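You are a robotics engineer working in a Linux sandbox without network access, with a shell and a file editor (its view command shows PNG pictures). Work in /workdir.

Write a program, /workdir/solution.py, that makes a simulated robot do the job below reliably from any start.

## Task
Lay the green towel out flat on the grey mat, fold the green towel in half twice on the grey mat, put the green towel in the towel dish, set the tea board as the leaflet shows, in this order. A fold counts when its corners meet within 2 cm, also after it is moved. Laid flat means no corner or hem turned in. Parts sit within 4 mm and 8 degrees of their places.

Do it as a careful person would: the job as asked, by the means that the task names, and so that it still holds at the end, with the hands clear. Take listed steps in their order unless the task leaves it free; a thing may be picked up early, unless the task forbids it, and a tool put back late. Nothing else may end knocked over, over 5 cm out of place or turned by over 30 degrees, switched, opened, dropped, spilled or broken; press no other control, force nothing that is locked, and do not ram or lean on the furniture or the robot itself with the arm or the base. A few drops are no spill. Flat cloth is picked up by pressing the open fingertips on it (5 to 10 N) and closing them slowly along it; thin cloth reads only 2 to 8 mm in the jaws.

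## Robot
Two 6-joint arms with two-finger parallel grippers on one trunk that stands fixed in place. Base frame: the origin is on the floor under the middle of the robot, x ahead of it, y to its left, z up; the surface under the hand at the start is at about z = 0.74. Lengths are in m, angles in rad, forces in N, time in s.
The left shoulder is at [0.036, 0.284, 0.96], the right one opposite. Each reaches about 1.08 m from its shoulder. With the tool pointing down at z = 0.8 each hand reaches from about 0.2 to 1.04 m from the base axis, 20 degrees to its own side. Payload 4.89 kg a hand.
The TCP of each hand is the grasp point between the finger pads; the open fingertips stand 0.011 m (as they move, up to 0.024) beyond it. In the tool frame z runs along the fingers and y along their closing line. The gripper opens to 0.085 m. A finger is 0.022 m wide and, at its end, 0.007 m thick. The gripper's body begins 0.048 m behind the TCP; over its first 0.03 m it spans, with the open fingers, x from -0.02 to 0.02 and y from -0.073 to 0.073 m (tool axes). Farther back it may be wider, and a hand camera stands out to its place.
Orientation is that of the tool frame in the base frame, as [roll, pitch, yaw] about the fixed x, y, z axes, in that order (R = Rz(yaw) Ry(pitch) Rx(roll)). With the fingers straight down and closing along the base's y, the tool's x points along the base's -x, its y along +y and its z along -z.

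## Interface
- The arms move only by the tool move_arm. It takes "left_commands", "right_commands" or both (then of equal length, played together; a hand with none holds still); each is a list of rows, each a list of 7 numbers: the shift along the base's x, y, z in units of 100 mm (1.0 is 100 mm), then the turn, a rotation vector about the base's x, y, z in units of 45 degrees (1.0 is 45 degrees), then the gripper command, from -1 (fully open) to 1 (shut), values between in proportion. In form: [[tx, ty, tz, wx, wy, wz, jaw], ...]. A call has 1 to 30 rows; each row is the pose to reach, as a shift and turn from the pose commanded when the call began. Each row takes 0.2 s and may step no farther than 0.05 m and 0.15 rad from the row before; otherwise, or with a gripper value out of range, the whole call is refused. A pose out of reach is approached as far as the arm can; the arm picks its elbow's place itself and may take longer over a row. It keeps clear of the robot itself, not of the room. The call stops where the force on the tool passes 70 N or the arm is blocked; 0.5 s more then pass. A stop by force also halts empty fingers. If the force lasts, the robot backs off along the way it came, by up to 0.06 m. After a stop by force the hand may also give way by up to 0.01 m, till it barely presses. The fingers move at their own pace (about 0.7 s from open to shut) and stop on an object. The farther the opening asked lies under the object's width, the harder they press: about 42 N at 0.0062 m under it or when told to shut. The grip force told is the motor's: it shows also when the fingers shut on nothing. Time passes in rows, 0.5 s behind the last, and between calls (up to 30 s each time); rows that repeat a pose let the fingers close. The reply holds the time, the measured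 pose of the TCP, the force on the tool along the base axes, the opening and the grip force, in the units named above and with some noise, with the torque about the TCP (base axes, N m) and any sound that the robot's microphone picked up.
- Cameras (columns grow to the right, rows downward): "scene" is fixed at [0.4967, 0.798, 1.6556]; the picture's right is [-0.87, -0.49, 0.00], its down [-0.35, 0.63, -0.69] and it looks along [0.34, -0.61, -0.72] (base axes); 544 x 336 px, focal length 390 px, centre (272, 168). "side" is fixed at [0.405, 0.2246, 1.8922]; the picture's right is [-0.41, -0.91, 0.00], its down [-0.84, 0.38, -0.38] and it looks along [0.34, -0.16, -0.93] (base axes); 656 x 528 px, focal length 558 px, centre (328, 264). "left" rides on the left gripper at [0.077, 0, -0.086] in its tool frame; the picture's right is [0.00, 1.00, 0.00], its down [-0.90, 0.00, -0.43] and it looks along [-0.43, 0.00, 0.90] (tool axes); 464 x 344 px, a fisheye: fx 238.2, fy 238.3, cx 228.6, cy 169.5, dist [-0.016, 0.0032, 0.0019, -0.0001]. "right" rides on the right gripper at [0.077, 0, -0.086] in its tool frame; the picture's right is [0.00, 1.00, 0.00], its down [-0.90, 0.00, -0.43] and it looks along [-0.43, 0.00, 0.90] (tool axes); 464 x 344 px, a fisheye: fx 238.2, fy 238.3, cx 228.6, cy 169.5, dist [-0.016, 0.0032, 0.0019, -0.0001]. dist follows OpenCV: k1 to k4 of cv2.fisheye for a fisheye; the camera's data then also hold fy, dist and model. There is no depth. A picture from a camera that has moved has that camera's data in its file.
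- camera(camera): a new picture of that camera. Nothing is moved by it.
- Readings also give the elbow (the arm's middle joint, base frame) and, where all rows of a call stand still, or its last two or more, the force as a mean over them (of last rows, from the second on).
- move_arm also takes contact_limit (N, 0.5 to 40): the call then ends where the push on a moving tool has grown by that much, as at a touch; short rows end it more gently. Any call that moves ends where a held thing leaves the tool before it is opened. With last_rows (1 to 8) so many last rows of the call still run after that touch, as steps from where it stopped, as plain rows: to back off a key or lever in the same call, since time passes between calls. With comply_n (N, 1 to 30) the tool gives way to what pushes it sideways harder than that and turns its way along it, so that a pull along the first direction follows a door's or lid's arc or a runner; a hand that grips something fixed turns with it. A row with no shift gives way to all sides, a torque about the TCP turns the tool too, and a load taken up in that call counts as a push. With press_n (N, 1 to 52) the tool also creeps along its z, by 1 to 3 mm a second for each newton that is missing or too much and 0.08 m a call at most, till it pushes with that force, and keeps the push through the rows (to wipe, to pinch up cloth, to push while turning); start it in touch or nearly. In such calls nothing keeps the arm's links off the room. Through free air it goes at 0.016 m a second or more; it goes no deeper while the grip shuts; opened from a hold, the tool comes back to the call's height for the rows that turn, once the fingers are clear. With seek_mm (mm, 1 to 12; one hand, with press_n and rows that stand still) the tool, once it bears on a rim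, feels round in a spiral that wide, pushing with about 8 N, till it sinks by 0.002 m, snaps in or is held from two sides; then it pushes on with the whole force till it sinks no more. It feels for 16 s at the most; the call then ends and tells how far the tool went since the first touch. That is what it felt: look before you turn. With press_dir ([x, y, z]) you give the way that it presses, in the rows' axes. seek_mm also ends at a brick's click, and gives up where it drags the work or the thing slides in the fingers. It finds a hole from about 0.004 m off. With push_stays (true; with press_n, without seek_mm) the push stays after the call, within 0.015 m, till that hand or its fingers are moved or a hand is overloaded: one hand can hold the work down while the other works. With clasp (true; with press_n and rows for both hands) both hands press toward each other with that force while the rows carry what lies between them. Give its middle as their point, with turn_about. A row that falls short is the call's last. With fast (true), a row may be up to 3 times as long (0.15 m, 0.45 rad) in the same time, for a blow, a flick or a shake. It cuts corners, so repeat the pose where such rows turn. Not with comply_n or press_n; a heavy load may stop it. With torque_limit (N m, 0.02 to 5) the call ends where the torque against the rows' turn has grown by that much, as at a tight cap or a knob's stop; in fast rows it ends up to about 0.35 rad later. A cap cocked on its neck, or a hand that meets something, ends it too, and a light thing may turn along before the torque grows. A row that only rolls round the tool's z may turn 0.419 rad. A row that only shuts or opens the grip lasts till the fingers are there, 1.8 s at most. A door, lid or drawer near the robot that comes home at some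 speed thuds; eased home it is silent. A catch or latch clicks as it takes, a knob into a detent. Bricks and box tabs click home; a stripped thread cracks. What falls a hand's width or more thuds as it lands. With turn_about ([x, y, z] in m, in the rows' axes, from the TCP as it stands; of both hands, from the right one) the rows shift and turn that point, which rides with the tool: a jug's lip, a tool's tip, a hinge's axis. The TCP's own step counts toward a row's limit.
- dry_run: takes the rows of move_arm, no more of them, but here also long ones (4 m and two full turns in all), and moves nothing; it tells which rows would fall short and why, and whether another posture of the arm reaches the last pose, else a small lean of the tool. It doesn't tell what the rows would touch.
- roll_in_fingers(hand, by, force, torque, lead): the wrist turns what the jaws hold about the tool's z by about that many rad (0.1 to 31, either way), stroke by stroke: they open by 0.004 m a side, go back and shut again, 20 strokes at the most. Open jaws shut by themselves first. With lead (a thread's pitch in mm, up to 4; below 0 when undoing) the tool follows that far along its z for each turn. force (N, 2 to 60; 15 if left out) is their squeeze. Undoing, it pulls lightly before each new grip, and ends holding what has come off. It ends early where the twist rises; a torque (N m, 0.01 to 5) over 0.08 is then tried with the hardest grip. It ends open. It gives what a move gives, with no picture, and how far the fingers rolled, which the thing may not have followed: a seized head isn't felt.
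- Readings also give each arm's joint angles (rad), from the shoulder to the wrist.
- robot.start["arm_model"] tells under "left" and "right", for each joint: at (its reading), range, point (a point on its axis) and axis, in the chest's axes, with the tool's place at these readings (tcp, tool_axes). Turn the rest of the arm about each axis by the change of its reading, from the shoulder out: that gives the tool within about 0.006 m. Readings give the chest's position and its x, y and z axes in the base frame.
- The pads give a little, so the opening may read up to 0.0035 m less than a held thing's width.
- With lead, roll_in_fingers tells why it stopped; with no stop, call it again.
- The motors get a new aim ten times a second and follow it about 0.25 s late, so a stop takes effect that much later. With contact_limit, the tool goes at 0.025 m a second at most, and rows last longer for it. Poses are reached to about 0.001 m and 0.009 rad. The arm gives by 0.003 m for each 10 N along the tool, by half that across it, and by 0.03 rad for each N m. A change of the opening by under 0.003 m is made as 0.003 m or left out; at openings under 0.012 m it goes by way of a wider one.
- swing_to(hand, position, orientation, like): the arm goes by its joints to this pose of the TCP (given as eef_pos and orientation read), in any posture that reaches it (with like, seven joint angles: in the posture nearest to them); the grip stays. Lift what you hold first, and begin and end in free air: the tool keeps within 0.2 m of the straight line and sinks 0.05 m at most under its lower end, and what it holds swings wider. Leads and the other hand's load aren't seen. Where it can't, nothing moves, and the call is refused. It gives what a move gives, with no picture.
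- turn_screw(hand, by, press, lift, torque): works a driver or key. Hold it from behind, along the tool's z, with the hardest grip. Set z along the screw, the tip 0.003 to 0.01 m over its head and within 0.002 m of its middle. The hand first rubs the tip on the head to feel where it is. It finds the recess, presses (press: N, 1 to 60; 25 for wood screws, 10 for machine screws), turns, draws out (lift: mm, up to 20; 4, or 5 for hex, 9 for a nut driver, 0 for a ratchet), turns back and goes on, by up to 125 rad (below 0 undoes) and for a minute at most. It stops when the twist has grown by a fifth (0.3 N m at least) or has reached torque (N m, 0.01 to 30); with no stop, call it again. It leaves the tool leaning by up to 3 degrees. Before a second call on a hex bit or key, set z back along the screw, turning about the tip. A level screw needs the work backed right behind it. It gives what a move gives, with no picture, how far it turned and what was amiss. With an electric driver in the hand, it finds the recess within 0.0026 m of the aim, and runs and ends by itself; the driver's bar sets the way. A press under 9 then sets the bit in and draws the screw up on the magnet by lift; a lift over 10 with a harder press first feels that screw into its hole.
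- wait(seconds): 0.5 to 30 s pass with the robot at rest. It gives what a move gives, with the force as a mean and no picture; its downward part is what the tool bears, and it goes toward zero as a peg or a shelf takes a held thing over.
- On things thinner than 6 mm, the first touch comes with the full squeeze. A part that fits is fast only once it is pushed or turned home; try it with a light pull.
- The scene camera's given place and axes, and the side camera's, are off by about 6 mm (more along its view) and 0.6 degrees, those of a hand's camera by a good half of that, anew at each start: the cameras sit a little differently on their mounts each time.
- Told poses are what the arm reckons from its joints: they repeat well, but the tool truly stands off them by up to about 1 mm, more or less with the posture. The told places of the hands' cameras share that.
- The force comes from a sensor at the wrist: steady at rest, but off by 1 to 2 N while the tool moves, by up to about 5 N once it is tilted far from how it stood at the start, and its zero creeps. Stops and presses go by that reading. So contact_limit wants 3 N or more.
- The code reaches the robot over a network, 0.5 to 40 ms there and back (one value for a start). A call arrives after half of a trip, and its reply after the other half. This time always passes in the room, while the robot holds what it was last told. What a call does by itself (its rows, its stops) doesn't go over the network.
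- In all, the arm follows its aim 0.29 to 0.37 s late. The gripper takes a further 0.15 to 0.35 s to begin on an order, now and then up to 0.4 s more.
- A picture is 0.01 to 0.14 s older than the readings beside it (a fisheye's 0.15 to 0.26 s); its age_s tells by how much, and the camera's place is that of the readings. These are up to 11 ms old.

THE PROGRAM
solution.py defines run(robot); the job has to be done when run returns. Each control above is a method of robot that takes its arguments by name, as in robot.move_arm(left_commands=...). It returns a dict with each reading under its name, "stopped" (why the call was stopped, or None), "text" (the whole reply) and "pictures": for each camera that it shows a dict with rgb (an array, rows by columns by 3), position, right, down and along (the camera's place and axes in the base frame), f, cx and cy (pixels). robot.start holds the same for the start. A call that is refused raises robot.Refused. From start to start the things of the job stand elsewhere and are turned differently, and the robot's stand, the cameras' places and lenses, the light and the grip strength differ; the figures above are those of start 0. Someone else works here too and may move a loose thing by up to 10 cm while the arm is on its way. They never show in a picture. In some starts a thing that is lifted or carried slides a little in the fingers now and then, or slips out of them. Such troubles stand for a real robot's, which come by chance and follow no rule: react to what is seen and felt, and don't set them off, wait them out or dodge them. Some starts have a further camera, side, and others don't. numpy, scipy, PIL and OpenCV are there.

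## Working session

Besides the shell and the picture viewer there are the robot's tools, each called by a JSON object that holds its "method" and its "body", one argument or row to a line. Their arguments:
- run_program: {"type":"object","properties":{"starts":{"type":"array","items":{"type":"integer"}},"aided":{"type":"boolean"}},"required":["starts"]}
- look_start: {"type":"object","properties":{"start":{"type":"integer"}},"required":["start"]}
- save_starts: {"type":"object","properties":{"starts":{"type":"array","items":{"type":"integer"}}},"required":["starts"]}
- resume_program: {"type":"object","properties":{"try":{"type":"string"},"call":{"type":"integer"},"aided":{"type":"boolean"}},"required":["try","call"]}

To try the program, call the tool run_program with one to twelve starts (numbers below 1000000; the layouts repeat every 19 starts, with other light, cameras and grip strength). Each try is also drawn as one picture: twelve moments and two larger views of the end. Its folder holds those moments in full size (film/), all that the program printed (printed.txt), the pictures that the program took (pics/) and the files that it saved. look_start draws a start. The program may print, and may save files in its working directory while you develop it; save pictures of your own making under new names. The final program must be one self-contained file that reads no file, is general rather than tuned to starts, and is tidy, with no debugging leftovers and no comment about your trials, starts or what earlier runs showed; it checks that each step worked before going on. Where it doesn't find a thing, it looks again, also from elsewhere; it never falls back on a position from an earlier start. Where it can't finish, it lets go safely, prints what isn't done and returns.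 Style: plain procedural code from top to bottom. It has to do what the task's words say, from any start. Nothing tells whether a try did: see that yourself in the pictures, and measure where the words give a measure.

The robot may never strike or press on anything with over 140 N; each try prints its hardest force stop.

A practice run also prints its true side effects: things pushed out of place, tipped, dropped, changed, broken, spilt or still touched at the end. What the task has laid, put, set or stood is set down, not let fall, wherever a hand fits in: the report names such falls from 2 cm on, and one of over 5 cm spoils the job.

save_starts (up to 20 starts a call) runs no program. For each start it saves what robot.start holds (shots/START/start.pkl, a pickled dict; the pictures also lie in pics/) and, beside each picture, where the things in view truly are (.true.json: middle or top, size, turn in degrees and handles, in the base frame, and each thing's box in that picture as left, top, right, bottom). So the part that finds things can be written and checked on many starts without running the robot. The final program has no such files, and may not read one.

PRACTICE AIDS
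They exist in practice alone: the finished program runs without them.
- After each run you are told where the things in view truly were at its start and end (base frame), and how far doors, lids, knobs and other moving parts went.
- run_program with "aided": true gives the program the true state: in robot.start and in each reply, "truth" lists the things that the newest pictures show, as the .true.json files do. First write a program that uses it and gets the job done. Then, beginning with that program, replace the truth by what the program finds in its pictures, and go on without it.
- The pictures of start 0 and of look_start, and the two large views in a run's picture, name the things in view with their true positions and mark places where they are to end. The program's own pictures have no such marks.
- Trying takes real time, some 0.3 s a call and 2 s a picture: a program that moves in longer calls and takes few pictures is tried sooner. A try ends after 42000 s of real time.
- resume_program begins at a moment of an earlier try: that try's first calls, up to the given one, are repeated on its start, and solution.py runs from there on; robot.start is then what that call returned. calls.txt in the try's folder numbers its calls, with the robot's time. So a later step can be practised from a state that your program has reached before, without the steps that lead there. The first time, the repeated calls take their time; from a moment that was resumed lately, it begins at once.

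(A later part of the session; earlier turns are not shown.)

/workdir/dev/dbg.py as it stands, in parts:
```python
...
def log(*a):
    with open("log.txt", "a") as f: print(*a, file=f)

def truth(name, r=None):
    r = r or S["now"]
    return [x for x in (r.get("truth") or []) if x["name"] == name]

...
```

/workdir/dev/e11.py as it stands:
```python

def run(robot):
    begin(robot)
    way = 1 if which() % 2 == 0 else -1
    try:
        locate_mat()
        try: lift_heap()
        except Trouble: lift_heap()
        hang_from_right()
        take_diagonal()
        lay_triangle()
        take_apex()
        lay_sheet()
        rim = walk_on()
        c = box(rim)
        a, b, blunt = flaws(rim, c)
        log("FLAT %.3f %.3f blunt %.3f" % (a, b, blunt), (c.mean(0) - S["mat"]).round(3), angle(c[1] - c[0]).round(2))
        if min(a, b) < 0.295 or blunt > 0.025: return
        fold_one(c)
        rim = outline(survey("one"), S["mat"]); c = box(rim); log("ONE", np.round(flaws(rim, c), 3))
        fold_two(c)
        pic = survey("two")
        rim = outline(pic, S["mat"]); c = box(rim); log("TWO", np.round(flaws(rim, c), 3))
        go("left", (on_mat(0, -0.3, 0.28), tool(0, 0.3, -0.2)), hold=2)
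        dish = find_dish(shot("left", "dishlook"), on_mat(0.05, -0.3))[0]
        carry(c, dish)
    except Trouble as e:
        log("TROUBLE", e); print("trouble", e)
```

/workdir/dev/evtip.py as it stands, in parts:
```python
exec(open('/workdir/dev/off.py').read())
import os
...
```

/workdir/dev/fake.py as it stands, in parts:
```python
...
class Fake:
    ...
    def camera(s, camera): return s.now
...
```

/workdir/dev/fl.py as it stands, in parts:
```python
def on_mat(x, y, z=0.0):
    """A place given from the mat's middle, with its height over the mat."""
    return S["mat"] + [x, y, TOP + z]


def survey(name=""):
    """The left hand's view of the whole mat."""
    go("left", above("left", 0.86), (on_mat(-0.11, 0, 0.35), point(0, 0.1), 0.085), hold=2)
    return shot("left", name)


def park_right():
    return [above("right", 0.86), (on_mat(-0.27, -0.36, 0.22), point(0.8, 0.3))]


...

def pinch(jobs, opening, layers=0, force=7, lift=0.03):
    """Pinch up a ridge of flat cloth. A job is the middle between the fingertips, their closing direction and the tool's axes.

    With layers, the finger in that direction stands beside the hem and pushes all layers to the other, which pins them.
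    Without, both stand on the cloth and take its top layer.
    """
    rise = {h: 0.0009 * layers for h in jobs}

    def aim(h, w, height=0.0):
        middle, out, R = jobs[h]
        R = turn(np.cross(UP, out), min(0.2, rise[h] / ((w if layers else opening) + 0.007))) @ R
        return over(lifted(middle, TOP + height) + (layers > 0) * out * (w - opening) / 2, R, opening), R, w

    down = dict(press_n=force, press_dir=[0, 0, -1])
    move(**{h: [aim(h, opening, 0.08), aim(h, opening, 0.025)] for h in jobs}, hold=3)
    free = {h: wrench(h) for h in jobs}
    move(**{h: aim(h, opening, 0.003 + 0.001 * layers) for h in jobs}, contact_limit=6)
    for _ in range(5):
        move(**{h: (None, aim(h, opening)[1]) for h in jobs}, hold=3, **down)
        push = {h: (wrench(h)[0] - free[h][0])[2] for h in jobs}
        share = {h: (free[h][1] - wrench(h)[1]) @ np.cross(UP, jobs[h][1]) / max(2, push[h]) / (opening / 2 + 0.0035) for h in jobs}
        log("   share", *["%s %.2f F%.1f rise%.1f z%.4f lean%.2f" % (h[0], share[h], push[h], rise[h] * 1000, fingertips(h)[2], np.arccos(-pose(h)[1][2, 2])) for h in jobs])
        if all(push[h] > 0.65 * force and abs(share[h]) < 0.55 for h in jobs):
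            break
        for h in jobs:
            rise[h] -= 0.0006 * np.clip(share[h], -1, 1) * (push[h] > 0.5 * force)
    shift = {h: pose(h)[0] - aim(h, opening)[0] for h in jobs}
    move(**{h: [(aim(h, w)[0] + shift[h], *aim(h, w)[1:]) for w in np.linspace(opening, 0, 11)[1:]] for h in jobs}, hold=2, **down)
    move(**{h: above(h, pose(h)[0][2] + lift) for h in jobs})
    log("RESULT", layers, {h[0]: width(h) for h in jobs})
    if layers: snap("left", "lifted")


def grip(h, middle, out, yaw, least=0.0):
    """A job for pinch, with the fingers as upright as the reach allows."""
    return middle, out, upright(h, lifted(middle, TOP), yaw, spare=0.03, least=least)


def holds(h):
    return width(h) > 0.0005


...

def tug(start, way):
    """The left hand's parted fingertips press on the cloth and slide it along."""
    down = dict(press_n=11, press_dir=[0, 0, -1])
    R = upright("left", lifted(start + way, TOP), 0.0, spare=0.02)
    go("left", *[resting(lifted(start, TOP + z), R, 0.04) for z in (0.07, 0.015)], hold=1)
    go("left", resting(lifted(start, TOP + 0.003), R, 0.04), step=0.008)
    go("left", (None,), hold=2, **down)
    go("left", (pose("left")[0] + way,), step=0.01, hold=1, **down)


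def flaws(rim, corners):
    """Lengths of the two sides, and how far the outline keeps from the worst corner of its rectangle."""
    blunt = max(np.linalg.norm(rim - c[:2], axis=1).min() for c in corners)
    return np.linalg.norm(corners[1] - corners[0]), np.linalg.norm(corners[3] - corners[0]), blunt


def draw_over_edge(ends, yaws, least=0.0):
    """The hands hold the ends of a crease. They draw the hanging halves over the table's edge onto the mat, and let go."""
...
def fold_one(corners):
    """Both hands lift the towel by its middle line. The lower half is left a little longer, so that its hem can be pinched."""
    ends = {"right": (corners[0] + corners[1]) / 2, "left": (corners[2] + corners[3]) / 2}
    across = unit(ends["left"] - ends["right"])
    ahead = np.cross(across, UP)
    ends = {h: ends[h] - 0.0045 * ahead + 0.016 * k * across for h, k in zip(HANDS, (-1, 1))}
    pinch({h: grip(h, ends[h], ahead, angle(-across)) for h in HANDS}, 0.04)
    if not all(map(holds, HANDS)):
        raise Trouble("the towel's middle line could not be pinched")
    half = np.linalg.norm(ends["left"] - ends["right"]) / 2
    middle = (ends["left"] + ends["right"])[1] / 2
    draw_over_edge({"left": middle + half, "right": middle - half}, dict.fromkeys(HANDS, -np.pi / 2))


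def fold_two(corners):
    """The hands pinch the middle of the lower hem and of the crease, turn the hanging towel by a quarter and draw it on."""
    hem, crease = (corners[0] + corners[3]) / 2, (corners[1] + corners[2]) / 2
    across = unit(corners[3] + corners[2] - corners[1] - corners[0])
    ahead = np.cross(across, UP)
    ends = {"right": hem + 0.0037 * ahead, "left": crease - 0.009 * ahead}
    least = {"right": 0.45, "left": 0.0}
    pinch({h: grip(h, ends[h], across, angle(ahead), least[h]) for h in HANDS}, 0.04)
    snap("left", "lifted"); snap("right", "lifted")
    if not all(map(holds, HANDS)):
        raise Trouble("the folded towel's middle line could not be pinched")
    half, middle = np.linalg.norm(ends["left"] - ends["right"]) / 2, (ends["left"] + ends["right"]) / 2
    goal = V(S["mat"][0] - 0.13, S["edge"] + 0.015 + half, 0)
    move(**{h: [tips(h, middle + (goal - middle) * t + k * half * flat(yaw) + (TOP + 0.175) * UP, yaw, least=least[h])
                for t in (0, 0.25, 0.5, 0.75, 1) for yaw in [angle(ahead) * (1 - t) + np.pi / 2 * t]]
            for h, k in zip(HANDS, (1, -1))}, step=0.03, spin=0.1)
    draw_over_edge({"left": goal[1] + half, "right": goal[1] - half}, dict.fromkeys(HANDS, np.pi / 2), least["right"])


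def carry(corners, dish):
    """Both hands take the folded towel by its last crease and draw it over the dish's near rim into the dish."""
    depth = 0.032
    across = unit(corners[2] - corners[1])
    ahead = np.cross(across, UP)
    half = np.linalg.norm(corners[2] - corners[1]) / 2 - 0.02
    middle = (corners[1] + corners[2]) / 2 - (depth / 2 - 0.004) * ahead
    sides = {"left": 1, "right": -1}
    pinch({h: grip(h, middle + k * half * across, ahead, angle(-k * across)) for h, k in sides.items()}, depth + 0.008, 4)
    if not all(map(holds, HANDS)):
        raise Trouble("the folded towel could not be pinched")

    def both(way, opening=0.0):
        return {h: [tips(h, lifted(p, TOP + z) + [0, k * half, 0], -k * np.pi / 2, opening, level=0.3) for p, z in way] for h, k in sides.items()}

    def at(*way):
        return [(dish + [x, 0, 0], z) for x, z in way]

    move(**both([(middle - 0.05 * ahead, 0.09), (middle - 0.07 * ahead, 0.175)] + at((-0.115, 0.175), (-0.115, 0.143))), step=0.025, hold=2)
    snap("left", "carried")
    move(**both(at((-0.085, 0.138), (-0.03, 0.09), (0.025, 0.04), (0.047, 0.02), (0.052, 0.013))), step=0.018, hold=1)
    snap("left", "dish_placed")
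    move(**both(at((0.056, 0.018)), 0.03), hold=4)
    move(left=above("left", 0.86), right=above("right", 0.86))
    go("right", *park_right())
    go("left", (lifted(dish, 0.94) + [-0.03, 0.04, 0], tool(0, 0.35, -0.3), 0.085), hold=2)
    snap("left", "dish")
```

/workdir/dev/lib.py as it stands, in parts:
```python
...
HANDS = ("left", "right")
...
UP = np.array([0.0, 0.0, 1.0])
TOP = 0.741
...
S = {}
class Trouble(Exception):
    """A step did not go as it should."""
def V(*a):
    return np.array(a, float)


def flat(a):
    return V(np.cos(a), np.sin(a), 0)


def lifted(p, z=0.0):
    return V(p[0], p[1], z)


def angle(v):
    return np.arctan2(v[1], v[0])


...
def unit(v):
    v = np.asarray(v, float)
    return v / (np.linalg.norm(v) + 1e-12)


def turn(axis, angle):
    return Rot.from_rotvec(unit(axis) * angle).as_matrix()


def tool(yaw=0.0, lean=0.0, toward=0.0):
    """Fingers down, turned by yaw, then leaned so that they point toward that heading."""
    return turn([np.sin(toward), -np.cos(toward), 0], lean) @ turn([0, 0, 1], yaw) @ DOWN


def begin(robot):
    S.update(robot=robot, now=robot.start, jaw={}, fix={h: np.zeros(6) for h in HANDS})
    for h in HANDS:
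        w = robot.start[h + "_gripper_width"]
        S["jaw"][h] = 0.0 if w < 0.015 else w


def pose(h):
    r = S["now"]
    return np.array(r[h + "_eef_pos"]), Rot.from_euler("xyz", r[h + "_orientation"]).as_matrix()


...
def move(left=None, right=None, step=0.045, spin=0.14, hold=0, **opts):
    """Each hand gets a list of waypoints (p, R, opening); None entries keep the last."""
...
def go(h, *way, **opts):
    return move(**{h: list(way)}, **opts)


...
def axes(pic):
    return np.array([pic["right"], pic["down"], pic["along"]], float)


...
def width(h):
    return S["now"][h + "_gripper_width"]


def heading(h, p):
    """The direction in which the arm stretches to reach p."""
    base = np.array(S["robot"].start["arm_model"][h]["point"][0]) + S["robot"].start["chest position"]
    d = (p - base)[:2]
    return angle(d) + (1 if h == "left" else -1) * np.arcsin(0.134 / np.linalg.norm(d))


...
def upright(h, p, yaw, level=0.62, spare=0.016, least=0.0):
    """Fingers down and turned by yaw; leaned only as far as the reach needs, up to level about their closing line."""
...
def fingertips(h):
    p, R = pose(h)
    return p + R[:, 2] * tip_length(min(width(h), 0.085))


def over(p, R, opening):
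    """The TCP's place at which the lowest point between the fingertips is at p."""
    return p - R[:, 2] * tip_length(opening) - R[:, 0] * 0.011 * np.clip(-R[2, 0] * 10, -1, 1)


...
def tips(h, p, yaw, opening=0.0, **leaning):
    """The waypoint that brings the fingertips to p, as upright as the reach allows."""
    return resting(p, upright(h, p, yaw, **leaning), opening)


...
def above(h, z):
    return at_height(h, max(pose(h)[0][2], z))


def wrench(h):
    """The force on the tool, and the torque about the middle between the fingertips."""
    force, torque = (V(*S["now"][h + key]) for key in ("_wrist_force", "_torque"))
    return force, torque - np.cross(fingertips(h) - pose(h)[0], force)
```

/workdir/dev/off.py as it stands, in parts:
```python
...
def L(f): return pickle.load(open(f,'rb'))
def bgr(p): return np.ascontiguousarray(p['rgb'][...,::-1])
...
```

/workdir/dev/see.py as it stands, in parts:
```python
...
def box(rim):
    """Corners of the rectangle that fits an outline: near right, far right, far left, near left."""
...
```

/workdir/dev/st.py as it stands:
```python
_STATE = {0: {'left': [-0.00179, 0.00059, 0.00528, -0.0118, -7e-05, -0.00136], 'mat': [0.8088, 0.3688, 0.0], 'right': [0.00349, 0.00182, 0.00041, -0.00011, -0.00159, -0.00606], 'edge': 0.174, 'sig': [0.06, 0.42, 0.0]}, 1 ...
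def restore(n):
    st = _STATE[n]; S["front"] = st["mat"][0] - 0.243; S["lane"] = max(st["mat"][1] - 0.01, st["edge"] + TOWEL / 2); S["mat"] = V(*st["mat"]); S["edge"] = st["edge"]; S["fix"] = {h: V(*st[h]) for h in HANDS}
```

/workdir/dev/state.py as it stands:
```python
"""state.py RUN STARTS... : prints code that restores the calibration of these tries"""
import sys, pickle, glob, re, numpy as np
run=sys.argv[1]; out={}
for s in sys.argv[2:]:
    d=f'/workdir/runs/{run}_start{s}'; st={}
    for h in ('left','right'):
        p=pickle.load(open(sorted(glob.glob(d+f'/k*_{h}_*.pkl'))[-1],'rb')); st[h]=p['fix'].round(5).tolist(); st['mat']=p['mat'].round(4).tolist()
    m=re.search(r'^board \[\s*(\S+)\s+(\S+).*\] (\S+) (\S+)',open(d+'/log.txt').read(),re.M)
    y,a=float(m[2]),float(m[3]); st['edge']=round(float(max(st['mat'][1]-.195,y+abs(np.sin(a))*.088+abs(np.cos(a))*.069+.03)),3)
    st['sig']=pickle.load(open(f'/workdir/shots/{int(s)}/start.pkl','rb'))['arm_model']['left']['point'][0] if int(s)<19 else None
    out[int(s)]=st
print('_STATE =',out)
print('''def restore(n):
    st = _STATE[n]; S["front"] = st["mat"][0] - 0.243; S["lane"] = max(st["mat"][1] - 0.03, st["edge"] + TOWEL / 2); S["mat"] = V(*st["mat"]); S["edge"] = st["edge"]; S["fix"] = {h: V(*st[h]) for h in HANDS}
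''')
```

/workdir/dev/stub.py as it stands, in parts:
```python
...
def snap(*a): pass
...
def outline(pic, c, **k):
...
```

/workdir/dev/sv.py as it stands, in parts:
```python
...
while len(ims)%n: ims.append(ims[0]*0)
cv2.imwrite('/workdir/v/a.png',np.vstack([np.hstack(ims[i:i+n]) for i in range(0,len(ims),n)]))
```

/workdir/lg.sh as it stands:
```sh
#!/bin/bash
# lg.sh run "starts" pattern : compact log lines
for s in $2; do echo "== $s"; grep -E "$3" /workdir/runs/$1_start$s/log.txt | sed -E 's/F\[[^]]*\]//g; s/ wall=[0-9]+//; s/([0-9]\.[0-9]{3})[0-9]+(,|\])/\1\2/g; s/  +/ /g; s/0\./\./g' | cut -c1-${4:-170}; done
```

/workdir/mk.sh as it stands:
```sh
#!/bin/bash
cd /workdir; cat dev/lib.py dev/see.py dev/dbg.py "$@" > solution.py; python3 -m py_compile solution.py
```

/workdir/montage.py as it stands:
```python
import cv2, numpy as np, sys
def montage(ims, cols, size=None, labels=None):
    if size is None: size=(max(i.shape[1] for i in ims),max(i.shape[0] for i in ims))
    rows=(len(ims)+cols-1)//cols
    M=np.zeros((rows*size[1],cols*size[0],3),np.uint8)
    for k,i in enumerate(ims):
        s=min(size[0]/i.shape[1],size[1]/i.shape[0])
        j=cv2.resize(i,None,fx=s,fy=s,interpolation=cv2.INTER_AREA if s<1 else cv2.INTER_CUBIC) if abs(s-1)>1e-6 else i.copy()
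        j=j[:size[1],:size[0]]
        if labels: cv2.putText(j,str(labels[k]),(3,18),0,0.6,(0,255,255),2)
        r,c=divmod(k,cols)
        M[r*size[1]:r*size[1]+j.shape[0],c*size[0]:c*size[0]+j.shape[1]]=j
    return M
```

```bash
cd /workdir && python3 - <<'E'
s=open('dev/fl.py').read()
a=s.index("def pinch(jobs"); b=s.index("def holds(h)")
s=s[:a]+'''def pinch(jobs, opening, layers=0, force=7, lift=0.03):
    """Pinch up a ridge of flat cloth. A job is the middle between the fingertips, their closing direction and the tool's axes.

    With layers, the finger in that direction stands beside the hem and pushes all layers to the other, which pins them.
    Without, both stand on the cloth and take its top layer.
    """
    rise = {h: 0.0009 * layers for h in jobs}

    def aim(h, w, height=0.0):
        middle, out, R = jobs[h]
        R = turn(np.cross(UP, out), min(0.2, rise[h] / ((w if layers else opening) + 0.007))) @ R
        return over(lifted(middle, TOP + height) + (layers > 0) * out * (w - opening) / 2, R, opening), R, w

    down = dict(press_n=force, press_dir=[0, 0, -1])
    move(**{h: [aim(h, opening, 0.08), aim(h, opening, 0.025)] for h in jobs}, hold=3)
    free = {h: wrench(h) for h in jobs}
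    move(**{h: aim(h, opening, 0.003 + 0.001 * layers) for h in jobs}, contact_limit=6)
    for _ in range(6):
        move(**{h: (None, aim(h, opening)[1]) for h in jobs}, hold=3, **down)
        push = {h: (wrench(h)[0] - free[h][0])[2] for h in jobs}
        share = {h: (free[h][1] - wrench(h)[1]) @ np.cross(UP, jobs[h][1]) / max(2, push[h]) / (opening / 2 + 0.0035) for h in jobs}
        log("   share", *["%s %.2f F%.1f rise%.1f z%.4f lean%.2f" % (h[0], share[h], push[h], rise[h] * 1000, fingertips(h)[2], np.arccos(-pose(h)[1][2, 2])) for h in jobs])
        if all(push[h] > 0.65 * force and abs(share[h]) < 0.55 for h in jobs):
            break
        for h in jobs:
            rise[h] -= 0.0006 * np.clip(share[h], -1, 1) * (push[h] > 0.5 * force)
    shift = {h: pose(h)[0] - aim(h, opening)[0] for h in jobs}
    move(**{h: [(aim(h, w)[0] + shift[h], *aim(h, w)[1:]) for w in np.linspace(opening, 0, 11)[1:]] for h in jobs}, hold=2, **down)
    move(**{h: above(h, pose(h)[0][2] + lift) for h in jobs})
    log("RESULT", layers, {h[0]: width(h) for h in jobs})


def grip(h, middle, out, yaw, least=0.0):
    """A job for pinch, with the fingers as upright as the reach allows; at its limit they are turned a little, to stay level."""
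    toward = np.sign(np.sin(2 * (heading(h, middle) - yaw)))
    for skew in np.arange(0, 0.4, 0.05):
        R = upright(h, lifted(middle, TOP), yaw + toward * skew, spare=0.022, least=least)
        if abs(R[2, 1]) < 1e-6:
            break
    return middle, turn(UP, toward * skew) @ out, R


'''+s[b:]
s=s.replace('''def tug(start, way):
    """The left hand's parted fingertips press on the cloth and slide it along."""
    down = dict(press_n=11,''','''def tug(start, way, force=11):
    """The left hand's parted fingertips press on the cloth and slide it along."""
    down = dict(press_n=force,''')
open('dev/fl.py','w').write(s)
E
python3 dev/state.py 038 0 2 16 > dev/st.py
cat > dev/e15.py <<'E'

def swing_and_draw(ends, ahead, yaws0, least):
    half, middle = np.linalg.norm(ends["left"] - ends["right"]) / 2, (ends["left"] + ends["right"]) / 2
    goal = V(S["mat"][0] - 0.13, S["edge"] + 0.015 + half, 0)
    move(**{h: [tips(h, middle + (goal - middle) * t + k * half * flat(yaw) + (TOP + 0.175) * UP, yaw + yaws0[h], least=least[h])
                for t in (0, 0.25, 0.5, 0.75, 1) for yaw in [angle(ahead) * (1 - t) + np.pi / 2 * t]]
            for h, k in zip(HANDS, (1, -1))}, step=0.03, spin=0.1)
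    draw_over_edge({"left": goal[1] + half, "right": goal[1] - half}, {h: np.pi / 2 + yaws0[h] for h in HANDS}, least["right"])


def fold_p(corners):
    hem, crease = (corners[0] + corners[3]) / 2, (corners[1] + corners[2]) / 2
    across = unit(corners[3] + corners[2] - corners[1] - corners[0])
    ahead = np.cross(across, UP)
    tug(hem + 0.028 * ahead, 0.016 * ahead, 6)
    snap("left", "tugged")
    c = box(outline(survey("tugged"), S["mat"])); log("hem moved", (c - corners).round(4)[:, 0])
    fold_two(c)


def run(robot):
    begin(robot)
    n = min(_STATE, key=lambda k: np.linalg.norm(V(*_STATE[k]["sig"]) - robot.start["arm_model"]["left"]["point"][0]) + abs(_STATE[k]["mat"][1] - pose("left")[0][1]))
    restore(n); log("start", n)
    try:
        c = box(outline(survey("one"), S["mat"]))
        fold_p(c)
        rim = outline(survey("two"), S["mat"]); c = box(rim); log("TWO", np.round(flaws(rim, c), 3))
    except Trouble as e:
        log("TROUBLE", e); print("trouble", e)
E
cat dev/st.py | cut -c1-900; ./mk.sh dev/fl.py dev/st.py dev/e15.py
```

```text
_STATE = {0: {'left': [-0.00179, 0.00059, 0.00528, -0.0118, -7e-05, -0.00136], 'mat': [0.8088, 0.3688, 0.0], 'right': [0.00317, 0.00114, -0.0005, 0.00174, -0.00277, -0.00423], 'edge': 0.174, 'sig': [0.06, 0.42, 0.0]}, 2: {'left': [0.00067, -0.0024, 0.00028, -0.00156, 0.00571, 0.00024], 'mat': [0.8097, 0.3695, 0.0], 'right': [-0.00197, 0.00246, -0.00077, 0.00289, -0.00042, 0.00497], 'edge': 0.174, 'sig': [0.06, 0.42, 0.0]}, 16: {'left': [-0.00159, 0.00273, -0.00094, -0.00044, 0.00574, 0.00307], 'mat': [0.8104, 0.3202, 0.0], 'right': [-0.0006, 0.00257, 0.00247, 0.00154, -0.00177, -0.00568], 'edge': 0.128, 'sig': [0.06, 0.42, 0.0]}}
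def restore(n):
    st = _STATE[n]; S["front"] = st["mat"][0] - 0.243; S["lane"] = max(st["mat"][1] - 0.03, st["edge"] + TOWEL / 2); S["mat"] = V(*st["mat"]); S["edge"] = st["edge"]; S["fix"] = {h: V(*st[h]) for h in HANDS}
```

```bash
cd /workdir && python3 - <<'E'
s=open('dev/state.py').read()
a=s.index("    st['sig']="); b=s.index("    out[int(s)]")
s=s[:a]+"    st['sig']=[t for f in sorted(glob.glob(d+'/k*.pkl')) for t in (pickle.load(open(f,'rb'))['truth'] or []) if t['name']=='tea board'][0]; st['sig']=st['sig'].get('centre') or st['sig'].get('middle')\n"+s[b:]
s=s.replace("def restore(n):\n","def restore():\n    t = truth(\"tea board\", S[\"robot\"].camera(camera=\"scene\"))[0]; n = min(_STATE, key=lambda k: np.linalg.norm(V(*_STATE[k][\"sig\"]) - (t.get(\"centre\") or t.get(\"middle\")))); log(\"start\", n); S[\"n\"] = n\n")
open('dev/state.py','w').write(s)
s=open('dev/e15.py').read()
a=s.index("    n = min(_STATE"); b=s.index("    try:\n        c = box(outline(survey(\"one\")")
s=s[:a]+"    restore()\n"+s[b:]
open('dev/e15.py','w').write(s)
E
python3 dev/state.py 038 0 2 16 > dev/st.py; grep -o "'sig[^]]*]" dev/st.py; ./mk.sh dev/fl.py dev/st.py dev/e15.py
```

```text
'sig': [0.643, 0.024, 0.75]
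'sig': [0.671, 0.03, 0.75]
'sig': [0.688, 0.002, 0.75]
```

{"method": "resume_program", "body": {
  "try": "038_start0",
  "call": 115,
  "aided": true
}}

```text
start 0: the program ran to its end; ended at 288 s after 26 calls; force stops 0; side effects: none; picture: runs/039_start0/film.png
truly, at the start (base frame, m): green towel middle [0.973, -0.197, 0.758], its own corners [[0.983, -0.15, 0.741], [1.053, -0.249, 0.766], [0.984, -0.303, 0.741], [0.864, -0.089, 0.741]], 32% lying open; grey mat top [0.81, 0.37, 0.741], turned -90.0 degrees; towel dish top [0.885, 0.027, 0.744], turned -90.0 degrees; tea board middle [0.643, 0.024, 0.75], turned 92.0 degrees; clay teapot middle [0.761, -0.162, 0.766], turned -94.0 degrees; tea strainer middle [0.716, -0.289, 0.759], turned -172.0 degrees; teapot lid middle [0.779, -0.257, 0.756], turned -94.0 degrees; tasting cup middle [0.653, -0.111, 0.757], turned 87.0 degrees; tasting cup middle [0.642, -0.185, 0.757], turned -84.0 degrees; tasting cup middle [0.64, -0.26, 0.757], turned -64.0 degrees; leaflet middle [0.57, -0.447, 0.873], turned 0.0 degrees; brown sugar jar middle [0.605, -0.605, 0.807], turned 0.0 degrees; syrup stand middle [0.77, -0.65, 0.764], turned 0.0 degrees; pump collar middle [0.495, -0.63, 0.755], turned 0.0 degrees; honey jar middle [0.935, -0.605, 0.807], turned 0.0 degrees
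truly, at the end (base frame, m): green towel middle [0.676, 0.307, 0.746], its own corners [[0.559, 0.408, 0.741], [0.553, 0.331, 0.74], [0.627, 0.186, 0.745], [0.627, 0.189, 0.744]], 39% lying open; grey mat top [0.81, 0.37, 0.741], turned -90.0 degrees; towel dish top [0.885, 0.027, 0.744], turned -90.0 degrees; tea board middle [0.643, 0.024, 0.75], turned 92.0 degrees; clay teapot middle [0.761, -0.162, 0.766], turned -94.0 degrees; tea strainer middle [0.716, -0.289, 0.759], turned -172.0 degrees; teapot lid middle [0.779, -0.257, 0.756], turned -94.0 degrees; tasting cup middle [0.653, -0.111, 0.757], turned 87.0 degrees; tasting cup middle [0.642, -0.185, 0.757], turned -84.0 degrees; tasting cup middle [0.64, -0.26, 0.757], turned -64.0 degrees; towel dish middle [0.885, 0.027, 0.75], turned -90.0 degrees
```

{"method": "resume_program", "body": {
  "try": "038_start16",
  "call": 111,
  "aided": true
}}

```text
start 16: the program ran to its end; ended at 284 s after 28 calls; force stops 0; side effects: none; picture: runs/040_start16/film.png
truly, at the start (base frame, m): green towel middle [0.944, -0.288, 0.76], its own corners [[0.99, -0.205, 0.741], [1.004, -0.342, 0.744], [0.908, -0.29, 0.789], [0.9, -0.186, 0.741]], 29% lying open; grey mat top [0.81, 0.32, 0.741], turned -90.0 degrees; towel dish top [0.885, -0.023, 0.744], turned -90.0 degrees; tea board middle [0.688, 0.002, 0.75], turned -93.0 degrees; clay teapot middle [0.716, -0.183, 0.766], turned -94.0 degrees; tea strainer middle [0.699, -0.319, 0.759], turned -74.0 degrees; teapot lid middle [0.81, -0.329, 0.756], turned -80.0 degrees; tasting cup middle [0.637, -0.153, 0.757], turned -106.0 degrees; tasting cup middle [0.618, -0.231, 0.757], turned 135.0 degrees; tasting cup middle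 [0.626, -0.334, 0.757], turned -95.0 degrees; leaflet middle [0.57, -0.496, 0.873], turned 0.0 degrees; brown sugar jar middle [0.605, -0.655, 0.807], turned 0.0 degrees; pump collar middle [0.495, -0.68, 0.755], turned 0.0 degrees; syrup stand middle [0.77, -0.7, 0.764], turned 0.0 degrees; towel dish middle [0.885, -0.023, 0.75], turned -90.0 degrees
truly, at the end (base frame, m): green towel middle [0.703, 0.218, 0.746], its own corners [[0.626, 0.14, 0.748], [0.635, 0.147, 0.749], [0.638, 0.147, 0.742], [0.628, 0.144, 0.744]], 26% lying open; grey mat top [0.81, 0.32, 0.741], turned -90.0 degrees; towel dish top [0.885, -0.023, 0.744], turned -90.0 degrees; tea board middle [0.688, 0.002, 0.75], turned -93.0 degrees; clay teapot middle [0.716, -0.183, 0.766], turned -94.0 degrees; tea strainer middle [0.699, -0.319, 0.759], turned -74.0 degrees; teapot lid middle [0.81, -0.329, 0.756], turned -80.0 degrees; tasting cup middle [0.637, -0.153, 0.757], turned -106.0 degrees; tasting cup middle [0.618, -0.231, 0.757], turned 135.0 degrees; tasting cup middle [0.626, -0.334, 0.757], turned -95.0 degrees; towel dish middle [0.885, -0.023, 0.75], turned -90.0 degrees
```

```bash
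cd /workdir; ls runs | tail -3
```

```text
038_start9
039_start0
040_start16
```

```bash
cd /workdir && cat > dev/mv.py <<'E'
"""mv.py regex cols w dir... : pictures of several tries, one row group a try"""
import sys,re
exec(open('/workdir/dev/off.py').read())
pat,n,w=sys.argv[1],int(sys.argv[2]),int(sys.argv[3]); h=w*344//464; ims=[]
for d in sys.argv[4:]:
    for f in sorted(glob.glob(f'/workdir/runs/{d}/k*.pkl')):
        name=f.split('/')[-1][5:-4]
        if not re.search(pat,name) or not name.startswith(('left','right')): continue
        im=cv2.resize(bgr(L(f)),(w,h),interpolation=cv2.INTER_AREA)
        cv2.putText(im,d.replace('_start',' ')+' '+name,(3,12),0,0.45,(0,255,255),1); ims.append(im)
    if '--' not in pat:
        while len(ims)%n: ims.append(ims[0]*0)
while len(ims)%n: ims.append(ims[0]*0)
cv2.imwrite('/workdir/v/a.png',np.vstack([np.hstack(ims[i:i+n]) for i in range(0,len(ims),n)]))
E
rm -f v/a.png; python3 dev/mv.py "tugged|lifted|two" 5 340 039_start0 040_start16; for r in 039:0 040:16; do ./lg.sh ${r%:*} ${r#*:} "towel (one|tugged|lifted|two)|hem moved|share|RESULT|TWO" 170; done
```

```text
== 0
 towel one open .51 own [[.638, .177, .742], [.626, .493, .742], [.626, .499, .745], [.628, .184, .742]] top .762 spread .322 k1
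 towel tugged open .51 own [[.638, .177, .742], [.626, .493, .742], [.629, .494, .745], [.627, .187, .742]] top .763 spread .317 k2
 towel tugged open .51 own [[.638, .177, .742], [.626, .493, .742], [.629, .495, .745], [.627, .187, .742]] top .763 spread .318 k3
hem moved [.0086 .0062 .0002 .002]
 share l -.00 F5.9 rise.0 z.7427 lean.00 r .25 F7.0 rise.0 z.7484 lean.45
RESULT 0 {'l': .001, 'r': .0019}
 towel lifted open .48 own [[.645, .178, .742], [.631, .494, .742], [.628, .474, .745], [.631, .204, .742]] top .787 spread .316 k4
 towel lifted open .48 own [[.645, .178, .742], [.631, .494, .742], [.628, .474, .745], [.631, .204, .742]] top .787 spread .316 k5
 towel two open .39 own [[.559, .408, .741], [.553, .331, .74], [.627, .186, .745], [.627, .189, .744]] top .77 spread .232 k7
TWO [.21 .241 .076]
== 16
 towel one open .53 own [[.628, .44, .746], [.628, .435, .747], [.627, .123, .746], [.626, .125, .742]] top .75 spread .317 k1
 towel tugged open .53 own [[.628, .44, .746], [.631, .431, .746], [.627, .128, .745], [.626, .125, .742]] top .755 spread .315 k2
 towel tugged open .53 own [[.628, .44, .746], [.631, .431, .746], [.628, .128, .746], [.626, .125, .742]] top .753 spread .315 k3
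hem moved [ .0013 -. -.002 -.000]
 share l -.56 F6.2 rise.0 z.7430 lean.01 r -.85 F5.3 rise.0 z.7476 lean.45
 share l .70 F8.2 rise.3 z.7430 lean.01 r .34 F6.2 rise.5 z.7476 lean.45
 share l .30 F8.1 rise-.1 z.7429 lean.00 r .52 F6.3 rise.3 z.7476 lean.45
RESULT 0 {'l': .002, 'r': .0033}
 towel lifted open .46 own [[.627, .422, .745], [.633, .413, .746], [.625, .147, .746], [.621, .143, .742]] top .789 spread .279 k4
 towel lifted open .46 own [[.627, .422, .745], [.633, .413, .746], [.625, .147, .746], [.621, .143, .742]] top .789 spread .279 k5
 towel two open .26 own [[.626, .14, .748], [.635, .147, .749], [.638, .147, .742], [.628, .144, .744]] top .772 spread .015 k7
TWO [.165 .161 .02 ]
```

View /workdir/v/a.png

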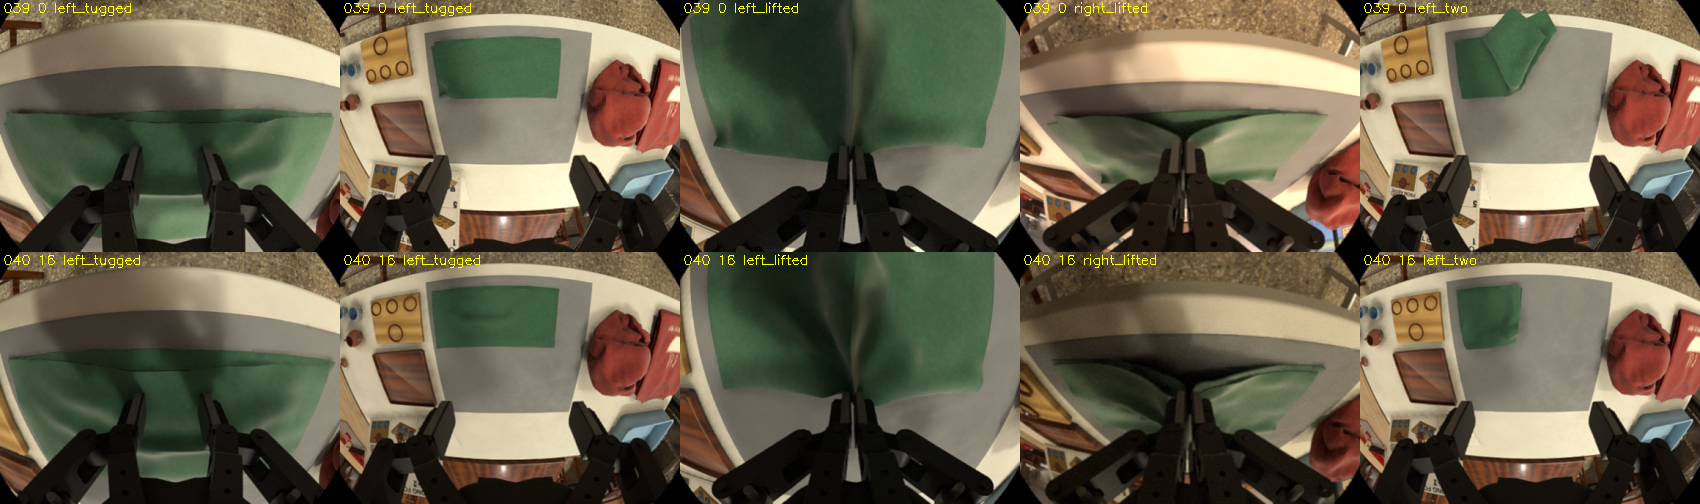

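```bash
cd /workdir
python3 - <<'E'
s=open('dev/fl.py').read()
a=s.index("def fold_two("); b=s.index("    least = {\"right\": 0.45")
s=s[:a]+'''def fold_two(corners):
    """The hands pinch the middle of the crease and of the lower hem, turn the hanging towel by a quarter and draw it on.

    First the upper hem is pushed back, to bare the lower one.
    """
    across = unit(corners[3] + corners[2] - corners[1] - corners[0])
    ahead, middle = np.cross(across, UP), corners.mean(0)
    tug((corners[0] + corners[3]) / 2 + 0.028 * ahead, 0.026 * ahead, 6)
    snap("left", "tugged")
    rim = outline(survey("tugged"), S["mat"]) - middle[:2]
    depth = (rim @ ahead[:2])[abs(rim @ across[:2]) < 0.025]
    ends = {"right": middle + (np.median(depth[depth < 0]) + 0.006) * ahead, "left": middle + (np.median(depth[depth > 0]) - 0.009) * ahead}
'''+s[b:]
s=s.replace("ends = {h: ends[h] - 0.0045 * ahead + 0.016 * k * across","ends = {h: ends[h] + 0.016 * k * across").replace(" The lower half is left a little longer, so that its hem can be pinched.","")
s=s.replace('''        raise Trouble("the folded towel could not be pinched")
''','''        raise Trouble("the folded towel could not be pinched")
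    snap("left", "lifted"); snap("right", "lifted")
''')
open('dev/fl.py','w').write(s)
E
cat > dev/e15.py <<'E'

def run(robot):
    begin(robot)
    restore()
    try:
        c = box(outline(survey("one"), S["mat"]))
        fold_two(c)
        rim = outline(survey("two"), S["mat"]); c = box(rim); log("TWO", np.round(flaws(rim, c), 3))
        if max(flaws(rim, c)) > 0.18: return
        carry(c, on_mat(0.075, -0.343))
    except Trouble as e:
        log("TROUBLE", e); print("trouble", e)
E
./mk.sh dev/fl.py dev/st.py dev/e15.py
```

```text
(no output)
```

{"method": "resume_program", "body": {
  "try": "038_start0",
  "call": 115,
  "aided": true
}}

```text
start 0: the program ran to its end; ended at 298 s after 31 calls; force stops 0; side effects: tea cloth is still touched; picture: runs/041_start0/film.png
truly, at the start (base frame, m): green towel middle [0.973, -0.197, 0.758], its own corners [[0.983, -0.15, 0.741], [1.053, -0.249, 0.766], [0.984, -0.303, 0.741], [0.864, -0.089, 0.741]], 32% lying open; grey mat top [0.81, 0.37, 0.741], turned -90.0 degrees; towel dish top [0.885, 0.027, 0.744], turned -90.0 degrees; tea board middle [0.643, 0.024, 0.75], turned 92.0 degrees; clay teapot middle [0.761, -0.162, 0.766], turned -94.0 degrees; tea strainer middle [0.716, -0.289, 0.759], turned -172.0 degrees; teapot lid middle [0.779, -0.257, 0.756], turned -94.0 degrees; tasting cup middle [0.653, -0.111, 0.757], turned 87.0 degrees; tasting cup middle [0.642, -0.185, 0.757], turned -84.0 degrees; tasting cup middle [0.64, -0.26, 0.757], turned -64.0 degrees; leaflet middle [0.57, -0.447, 0.873], turned 0.0 degrees; brown sugar jar middle [0.605, -0.605, 0.807], turned 0.0 degrees; syrup stand middle [0.77, -0.65, 0.764], turned 0.0 degrees; pump collar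 middle [0.495, -0.63, 0.755], turned 0.0 degrees; honey jar middle [0.935, -0.605, 0.807], turned 0.0 degrees
truly, at the end (base frame, m): green towel middle [0.703, 0.263, 0.745], its own corners [[0.629, 0.188, 0.743], [0.628, 0.182, 0.745], [0.629, 0.19, 0.749], [0.641, 0.191, 0.742]], 26% lying open; grey mat top [0.81, 0.37, 0.741], turned -90.0 degrees; towel dish top [0.885, 0.027, 0.744], turned -90.0 degrees; tea board middle [0.643, 0.024, 0.75], turned 92.0 degrees; clay teapot middle [0.761, -0.162, 0.766], turned -94.0 degrees; tea strainer middle [0.716, -0.289, 0.759], turned -172.0 degrees; teapot lid middle [0.779, -0.257, 0.756], turned -94.0 degrees; tasting cup middle [0.653, -0.111, 0.757], turned 87.0 degrees; tasting cup middle [0.642, -0.185, 0.757], turned -84.0 degrees; tasting cup middle [0.64, -0.26, 0.757], turned -64.0 degrees; towel dish middle [0.885, 0.027, 0.75], turned -90.0 degrees; red staff t-shirt middle [0.787, 0.693, 0.786], its own corners (two of the hem, then the upper outer ends) [[0.829, 0.792, 0.742], [0.811, 0.76, 0.741], [0.747, 0.79, 0.77], [0.761, 0.79, 0.744]], the middle of its top edge [0.765, 0.635, 0.818], 12% lying open; leaflet middle [1.139, 0.0, 0.873], turned -90.0 degrees
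trouble a place is out of the right arm's reach
```

{"method": "resume_program", "body": {
  "try": "038_start16",
  "call": 111,
  "aided": true
}}

```text
start 16: the program ran to its end; ended at 286 s after 28 calls; force stops 0; side effects: none; picture: runs/042_start16/film.png
truly, at the start (base frame, m): green towel middle [0.944, -0.288, 0.76], its own corners [[0.99, -0.205, 0.741], [1.004, -0.342, 0.744], [0.908, -0.29, 0.789], [0.9, -0.186, 0.741]], 29% lying open; grey mat top [0.81, 0.32, 0.741], turned -90.0 degrees; towel dish top [0.885, -0.023, 0.744], turned -90.0 degrees; tea board middle [0.688, 0.002, 0.75], turned -93.0 degrees; clay teapot middle [0.716, -0.183, 0.766], turned -94.0 degrees; tea strainer middle [0.699, -0.319, 0.759], turned -74.0 degrees; teapot lid middle [0.81, -0.329, 0.756], turned -80.0 degrees; tasting cup middle [0.637, -0.153, 0.757], turned -106.0 degrees; tasting cup middle [0.618, -0.231, 0.757], turned 135.0 degrees; tasting cup middle [0.626, -0.334, 0.757], turned -95.0 degrees; leaflet middle [0.57, -0.496, 0.873], turned 0.0 degrees; brown sugar jar middle [0.605, -0.655, 0.807], turned 0.0 degrees; pump collar middle [0.495, -0.68, 0.755], turned 0.0 degrees; syrup stand middle [0.77, -0.7, 0.764], turned 0.0 degrees; towel dish middle [0.885, -0.023, 0.75], turned -90.0 degrees
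truly, at the end (base frame, m): green towel middle [0.717, 0.275, 0.748], its own corners [[0.617, 0.393, 0.746], [0.642, 0.362, 0.745], [0.63, 0.188, 0.745], [0.614, 0.17, 0.742]], 43% lying open; grey mat top [0.81, 0.32, 0.741], turned -90.0 degrees; towel dish top [0.885, -0.023, 0.744], turned -90.0 degrees; tea board middle [0.688, 0.002, 0.75], turned -93.0 degrees; clay teapot middle [0.716, -0.183, 0.766], turned -94.0 degrees; tea strainer middle [0.699, -0.319, 0.759], turned -74.0 degrees; teapot lid middle [0.81, -0.329, 0.756], turned -80.0 degrees; tasting cup middle [0.637, -0.153, 0.757], turned -106.0 degrees; tasting cup middle [0.618, -0.231, 0.757], turned 135.0 degrees; tasting cup middle [0.626, -0.334, 0.757], turned -95.0 degrees; towel dish middle [0.885, -0.023, 0.75], turned -90.0 degrees
```

```bash
cd /workdir; rm -f v/a.png; python3 dev/mv.py "right_lifted|two|lifted|carried|dish" 5 300 041_start0 042_start16; for r in 041:0 042:16; do ./lg.sh ${r%:*} ${r#*:} "towel (two|lifted|carr|dish)|RESULT|TWO|TROU" 170 | uniq -w 40; done
```

```text
== 0
RESULT 0 {'l': .001, 'r': .0032}
 towel lifted open .44 own [[.627, .2, .742], [.624, .475, .742], [.63, .472, .745], [.623, .213, .743]] top .789 spread .275 k4
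 towel two open .26 own [[.629, .188, .743], [.628, .182, .745], [.629, .19, .749], [.641, .192, .742]] top .769 spread .017 k7
TWO [.164 .159 .008]
TROUBLE a place is out of the right arm's reach
== 16
RESULT 0 {'l': .002, 'r': .004}
 towel lifted open .45 own [[.63, .421, .746], [.637, .405, .745], [.631, .153, .745], [.624, .144, .742]] top .786 spread .277 k4
 towel two open .43 own [[.617, .393, .746], [.642, .362, .745], [.63, .188, .745], [.614, .17, .742]] top .772 spread .223 k7
TWO [.172 .261 .024]
```

View /workdir/v/a.png

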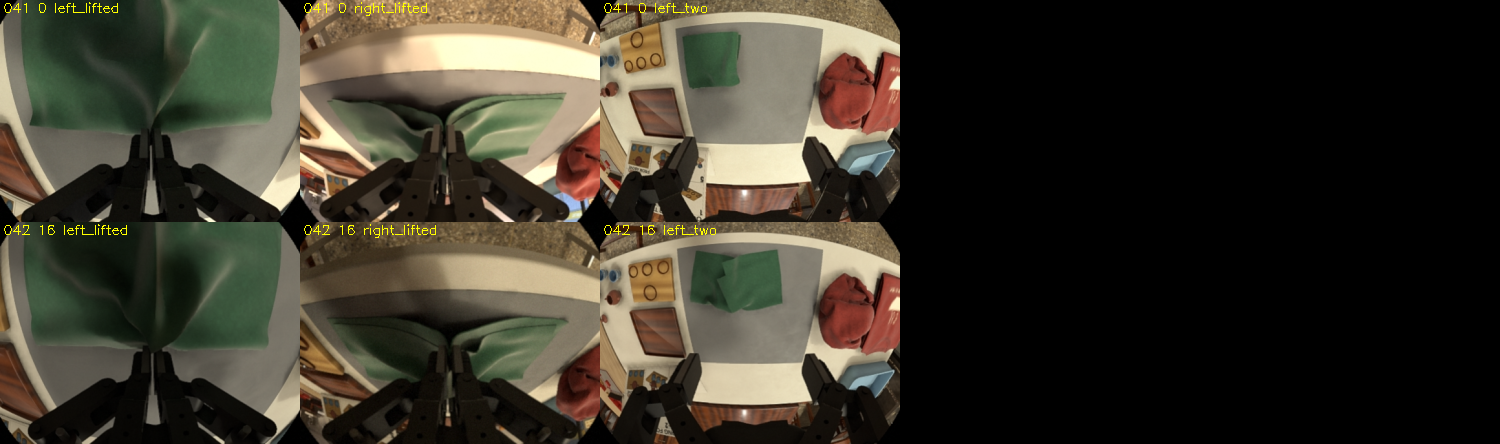

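```bash
cd /workdir && ./lg.sh 042 16 "flicker|hung|placed|STOP" 200; ./lg.sh 041 0 "INFEAS|share" 250 | tail -4; tail -14 runs/042_start16/calls.txt | cut -c1-200
```

```text
== 16
flicker t=266.3 stopped in row 4 (left hand): the held thing left the tool; | l [.776, .280, .877] w=.0 | r [.629, .281, .877] w=.0
hung t=273.4 | l [.510, .287, .864] w=.0 | r [.511, .142, .867] w=.0
 towel hung open .43 own [[.615, .405, .747], [.624, .391, .745], [.625, .166, .746], [.613, .16, .742]] top .792 spread .245 k6
placed t=276.9 | l [.768, .288, .773] w=.0 | r [.767, .142, .775] w=.0
 share l .34 F7.8 rise.5 z.7429 lean.01 r -.05 F6.1 rise.1 z.7464 lean.45
 share l -.55 F6.0 rise3.6 z.7435 lean.08 r .58 F8.9 rise3.6 z.7465 lean.32
 share l -.47 F7.3 rise3.9 z.7433 lean.08 r .50 F7.8 rise3.2 z.7464 lean.31
INFEASIBLE right [.764 .204 .767] {'end': [.785, -.033, .996], 'wrist': [.81, .133, .993], 'spare': -.005, 'bend': -.074, 'roll': 1.055, 'skew': .35}
126 264.2 s move_arm
127 265.1 s move_arm
128 265.1 s camera
129 265.1 s camera
130 266.3 s move_arm
131 270.8 s move_arm
132 273.4 s move_arm
133 273.4 s camera
134 276.9 s move_arm
135 278.5 s move_arm
136 279.7 s move_arm
137 281.9 s move_arm
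138 285.6 s move_arm
139 285.6 s camera
```

```bash
cd /workdir
python3 - <<'E'
s=open('dev/fl.py').read()
a=s.index("def carry(")
s=s[:a]+'''def carry(corners, dish):
    """Both hands take the folded towel by its open hems, set its crease down at the dish's far side and lay it in."""
    across = unit(corners[3] - corners[0])
    ahead = np.cross(across, UP)
    half = np.linalg.norm(corners[3] - corners[0]) / 2 - 0.019
    middle = (corners[0] + corners[3]) / 2 + 0.013 * ahead
    sides = {"left": 1, "right": -1}
    pinch({h: grip(h, middle + k * half * across, -ahead, angle(-k * across)) for h, k in sides.items()}, 0.04, 4)
    if not all(map(holds, HANDS)):
        raise Trouble("the folded towel could not be pinched")
    snap("left", "lifted"); snap("right", "lifted")

    def both(way, opening=0.0):
        return {h: [tips(h, lifted(p, TOP + z) + [0, k * (half - 0.001), 0], -k * np.pi / 2, opening, level=0.25) for p, z in way] for h, k in sides.items()}

    def at(*way):
        return [(dish + [x, 0, 0], z) for x, z in way]

    move(**both([(middle + 0.06 * ahead, 0.1), (middle + 0.11 * ahead, 0.175)] + at((0.085, 0.175), (0.085, 0.14))), step=0.025, hold=2)
    snap("left", "carried")
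    move(**both(at((0.07, 0.12), (0.01, 0.065), (-0.035, 0.022), (-0.047, 0.012))), step=0.018, hold=1)
    snap("left", "dish_placed")
    move(**both(at((-0.055, 0.014)), 0.03), hold=4)
    move(left=above("left", 0.86), right=above("right", 0.86))
    go("right", *park_right())
    go("left", (lifted(dish, 0.94) + [-0.03, 0.04, 0], tool(0, 0.35, -0.3), 0.085), hold=2)
    snap("left", "dish")
'''
s=s.replace('''    half, middle = np.linalg.norm(ends["left"] - ends["right"]) / 2, (ends''','''    half, middle = np.linalg.norm(ends["left"] - ends["right"]) / 2 - 0.0015, (ends''')
open('dev/fl.py','w').write(s)
E
./mk.sh dev/fl.py dev/e11.py; python3 dev/fake.py 0 1 6 7; ./mk.sh dev/fl.py dev/st.py dev/e15.py
```

```text
0 KeyError('tugged') ['fold_two(c)', 'rim = outline(survey("tugged"), S["mat"]) - middle[:2]', '']
ONE [0.163 0.316 0.   ]
1 KeyError('tugged') ['fold_two(c)', 'rim = outline(survey("tugged"), S["mat"]) - middle[:2]', '']
ONE [0.163 0.316 0.   ]
6 KeyError('tugged') ['fold_two(c)', 'rim = outline(survey("tugged"), S["mat"]) - middle[:2]', '']
ONE [0.163 0.316 0.   ]
7 KeyError('tugged') ['fold_two(c)', 'rim = outline(survey("tugged"), S["mat"]) - middle[:2]', '']
ONE [0.163 0.316 0.   ]
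```

```bash
cd /workdir && cat dev/stub.py
```

```text
import json as _j, glob as _g
_st={"k":0}
_my=truth("grey mat",_fake.start)[0]["top"][1]
def shot(cam,name=""): _st["name"]=name; return name
def snap(*a): pass
def find_mat(p,c): return V(.81,_my,0),0.0
def find_dish(p,c): return V(.885,_my-.343,0),0.0
def find_board(p,c): return V(.67,.113 if which() in (1,4) else _my-.315,0),1.6
def calibrate(p,m,y): return np.zeros(6),m,y
def towel_mask(pic,c,half,z):
    t=truth("green towel",_fake.start)[0]["centre"]; X,Y=np.meshgrid(*[np.arange(-half,half,.001)]*2)
    return np.hypot(X+c[0]-t[0],Y+c[1]-t[1])<.07
def hanging_tip(pics,top):
    _st["k"]+=1
    return top-[0,0,(.3 if top[1]<_my-.2 and top[0]>.72 else .33 if _st["k"]<4 and _st.get("twice") else .42)]
_st["twice"]=True
def outline(pic, c, **k):
    x,y=.77,_my-.01; way=1
    if pic=="triangle":
        A=V(0.60,_my-0.2); P=[A,A+0.3*flat(1.36-.78)[:2],A+.424*flat(1.36)[:2]]
    elif pic=="walk":
        _st["w"]=_st.get("w",-1)+1; n=_st["w"]; y=S["lane"]; a=min(.94,.82+.05*((n+1)//2)); b=min(.94,.821+.05*(n//2))
        P=[V(.62,y-.158),V(a,y-.158),V(b,y+.158),V(.62,y+.158)]
    else:
        x0,x1,y0,y1={"over":(.55,.81,y-.158,y+.158),"flat":(x-.158,x+.158,y-.158,y+.158),"one":(.622,.785,S["lane"]-.158,S["lane"]+.158),"two":(.622,.785,S["edge"]+.01,S["edge"]+.172)}[pic]
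        P=[V(x0,y0),V(x1,y0),V(x1,y1),V(x0,y1)]
    n=len(P)
    return np.concatenate([np.linspace(P[i],P[(i+1)%n],int(np.linalg.norm(P[i]-P[(i+1)%n])*1000),endpoint=False) for i in range(n)])
def width(h): return max(0.003,S["now"][h+"_gripper_width"])
_T=Trouble
class Trouble(Exception):
    def __init__(s,*a):
        import traceback; print(a,[f.line[:60] for f in traceback.extract_stack()[2:-2]]); print(open('log.txt').read().split('\n')[-2][:300])
```

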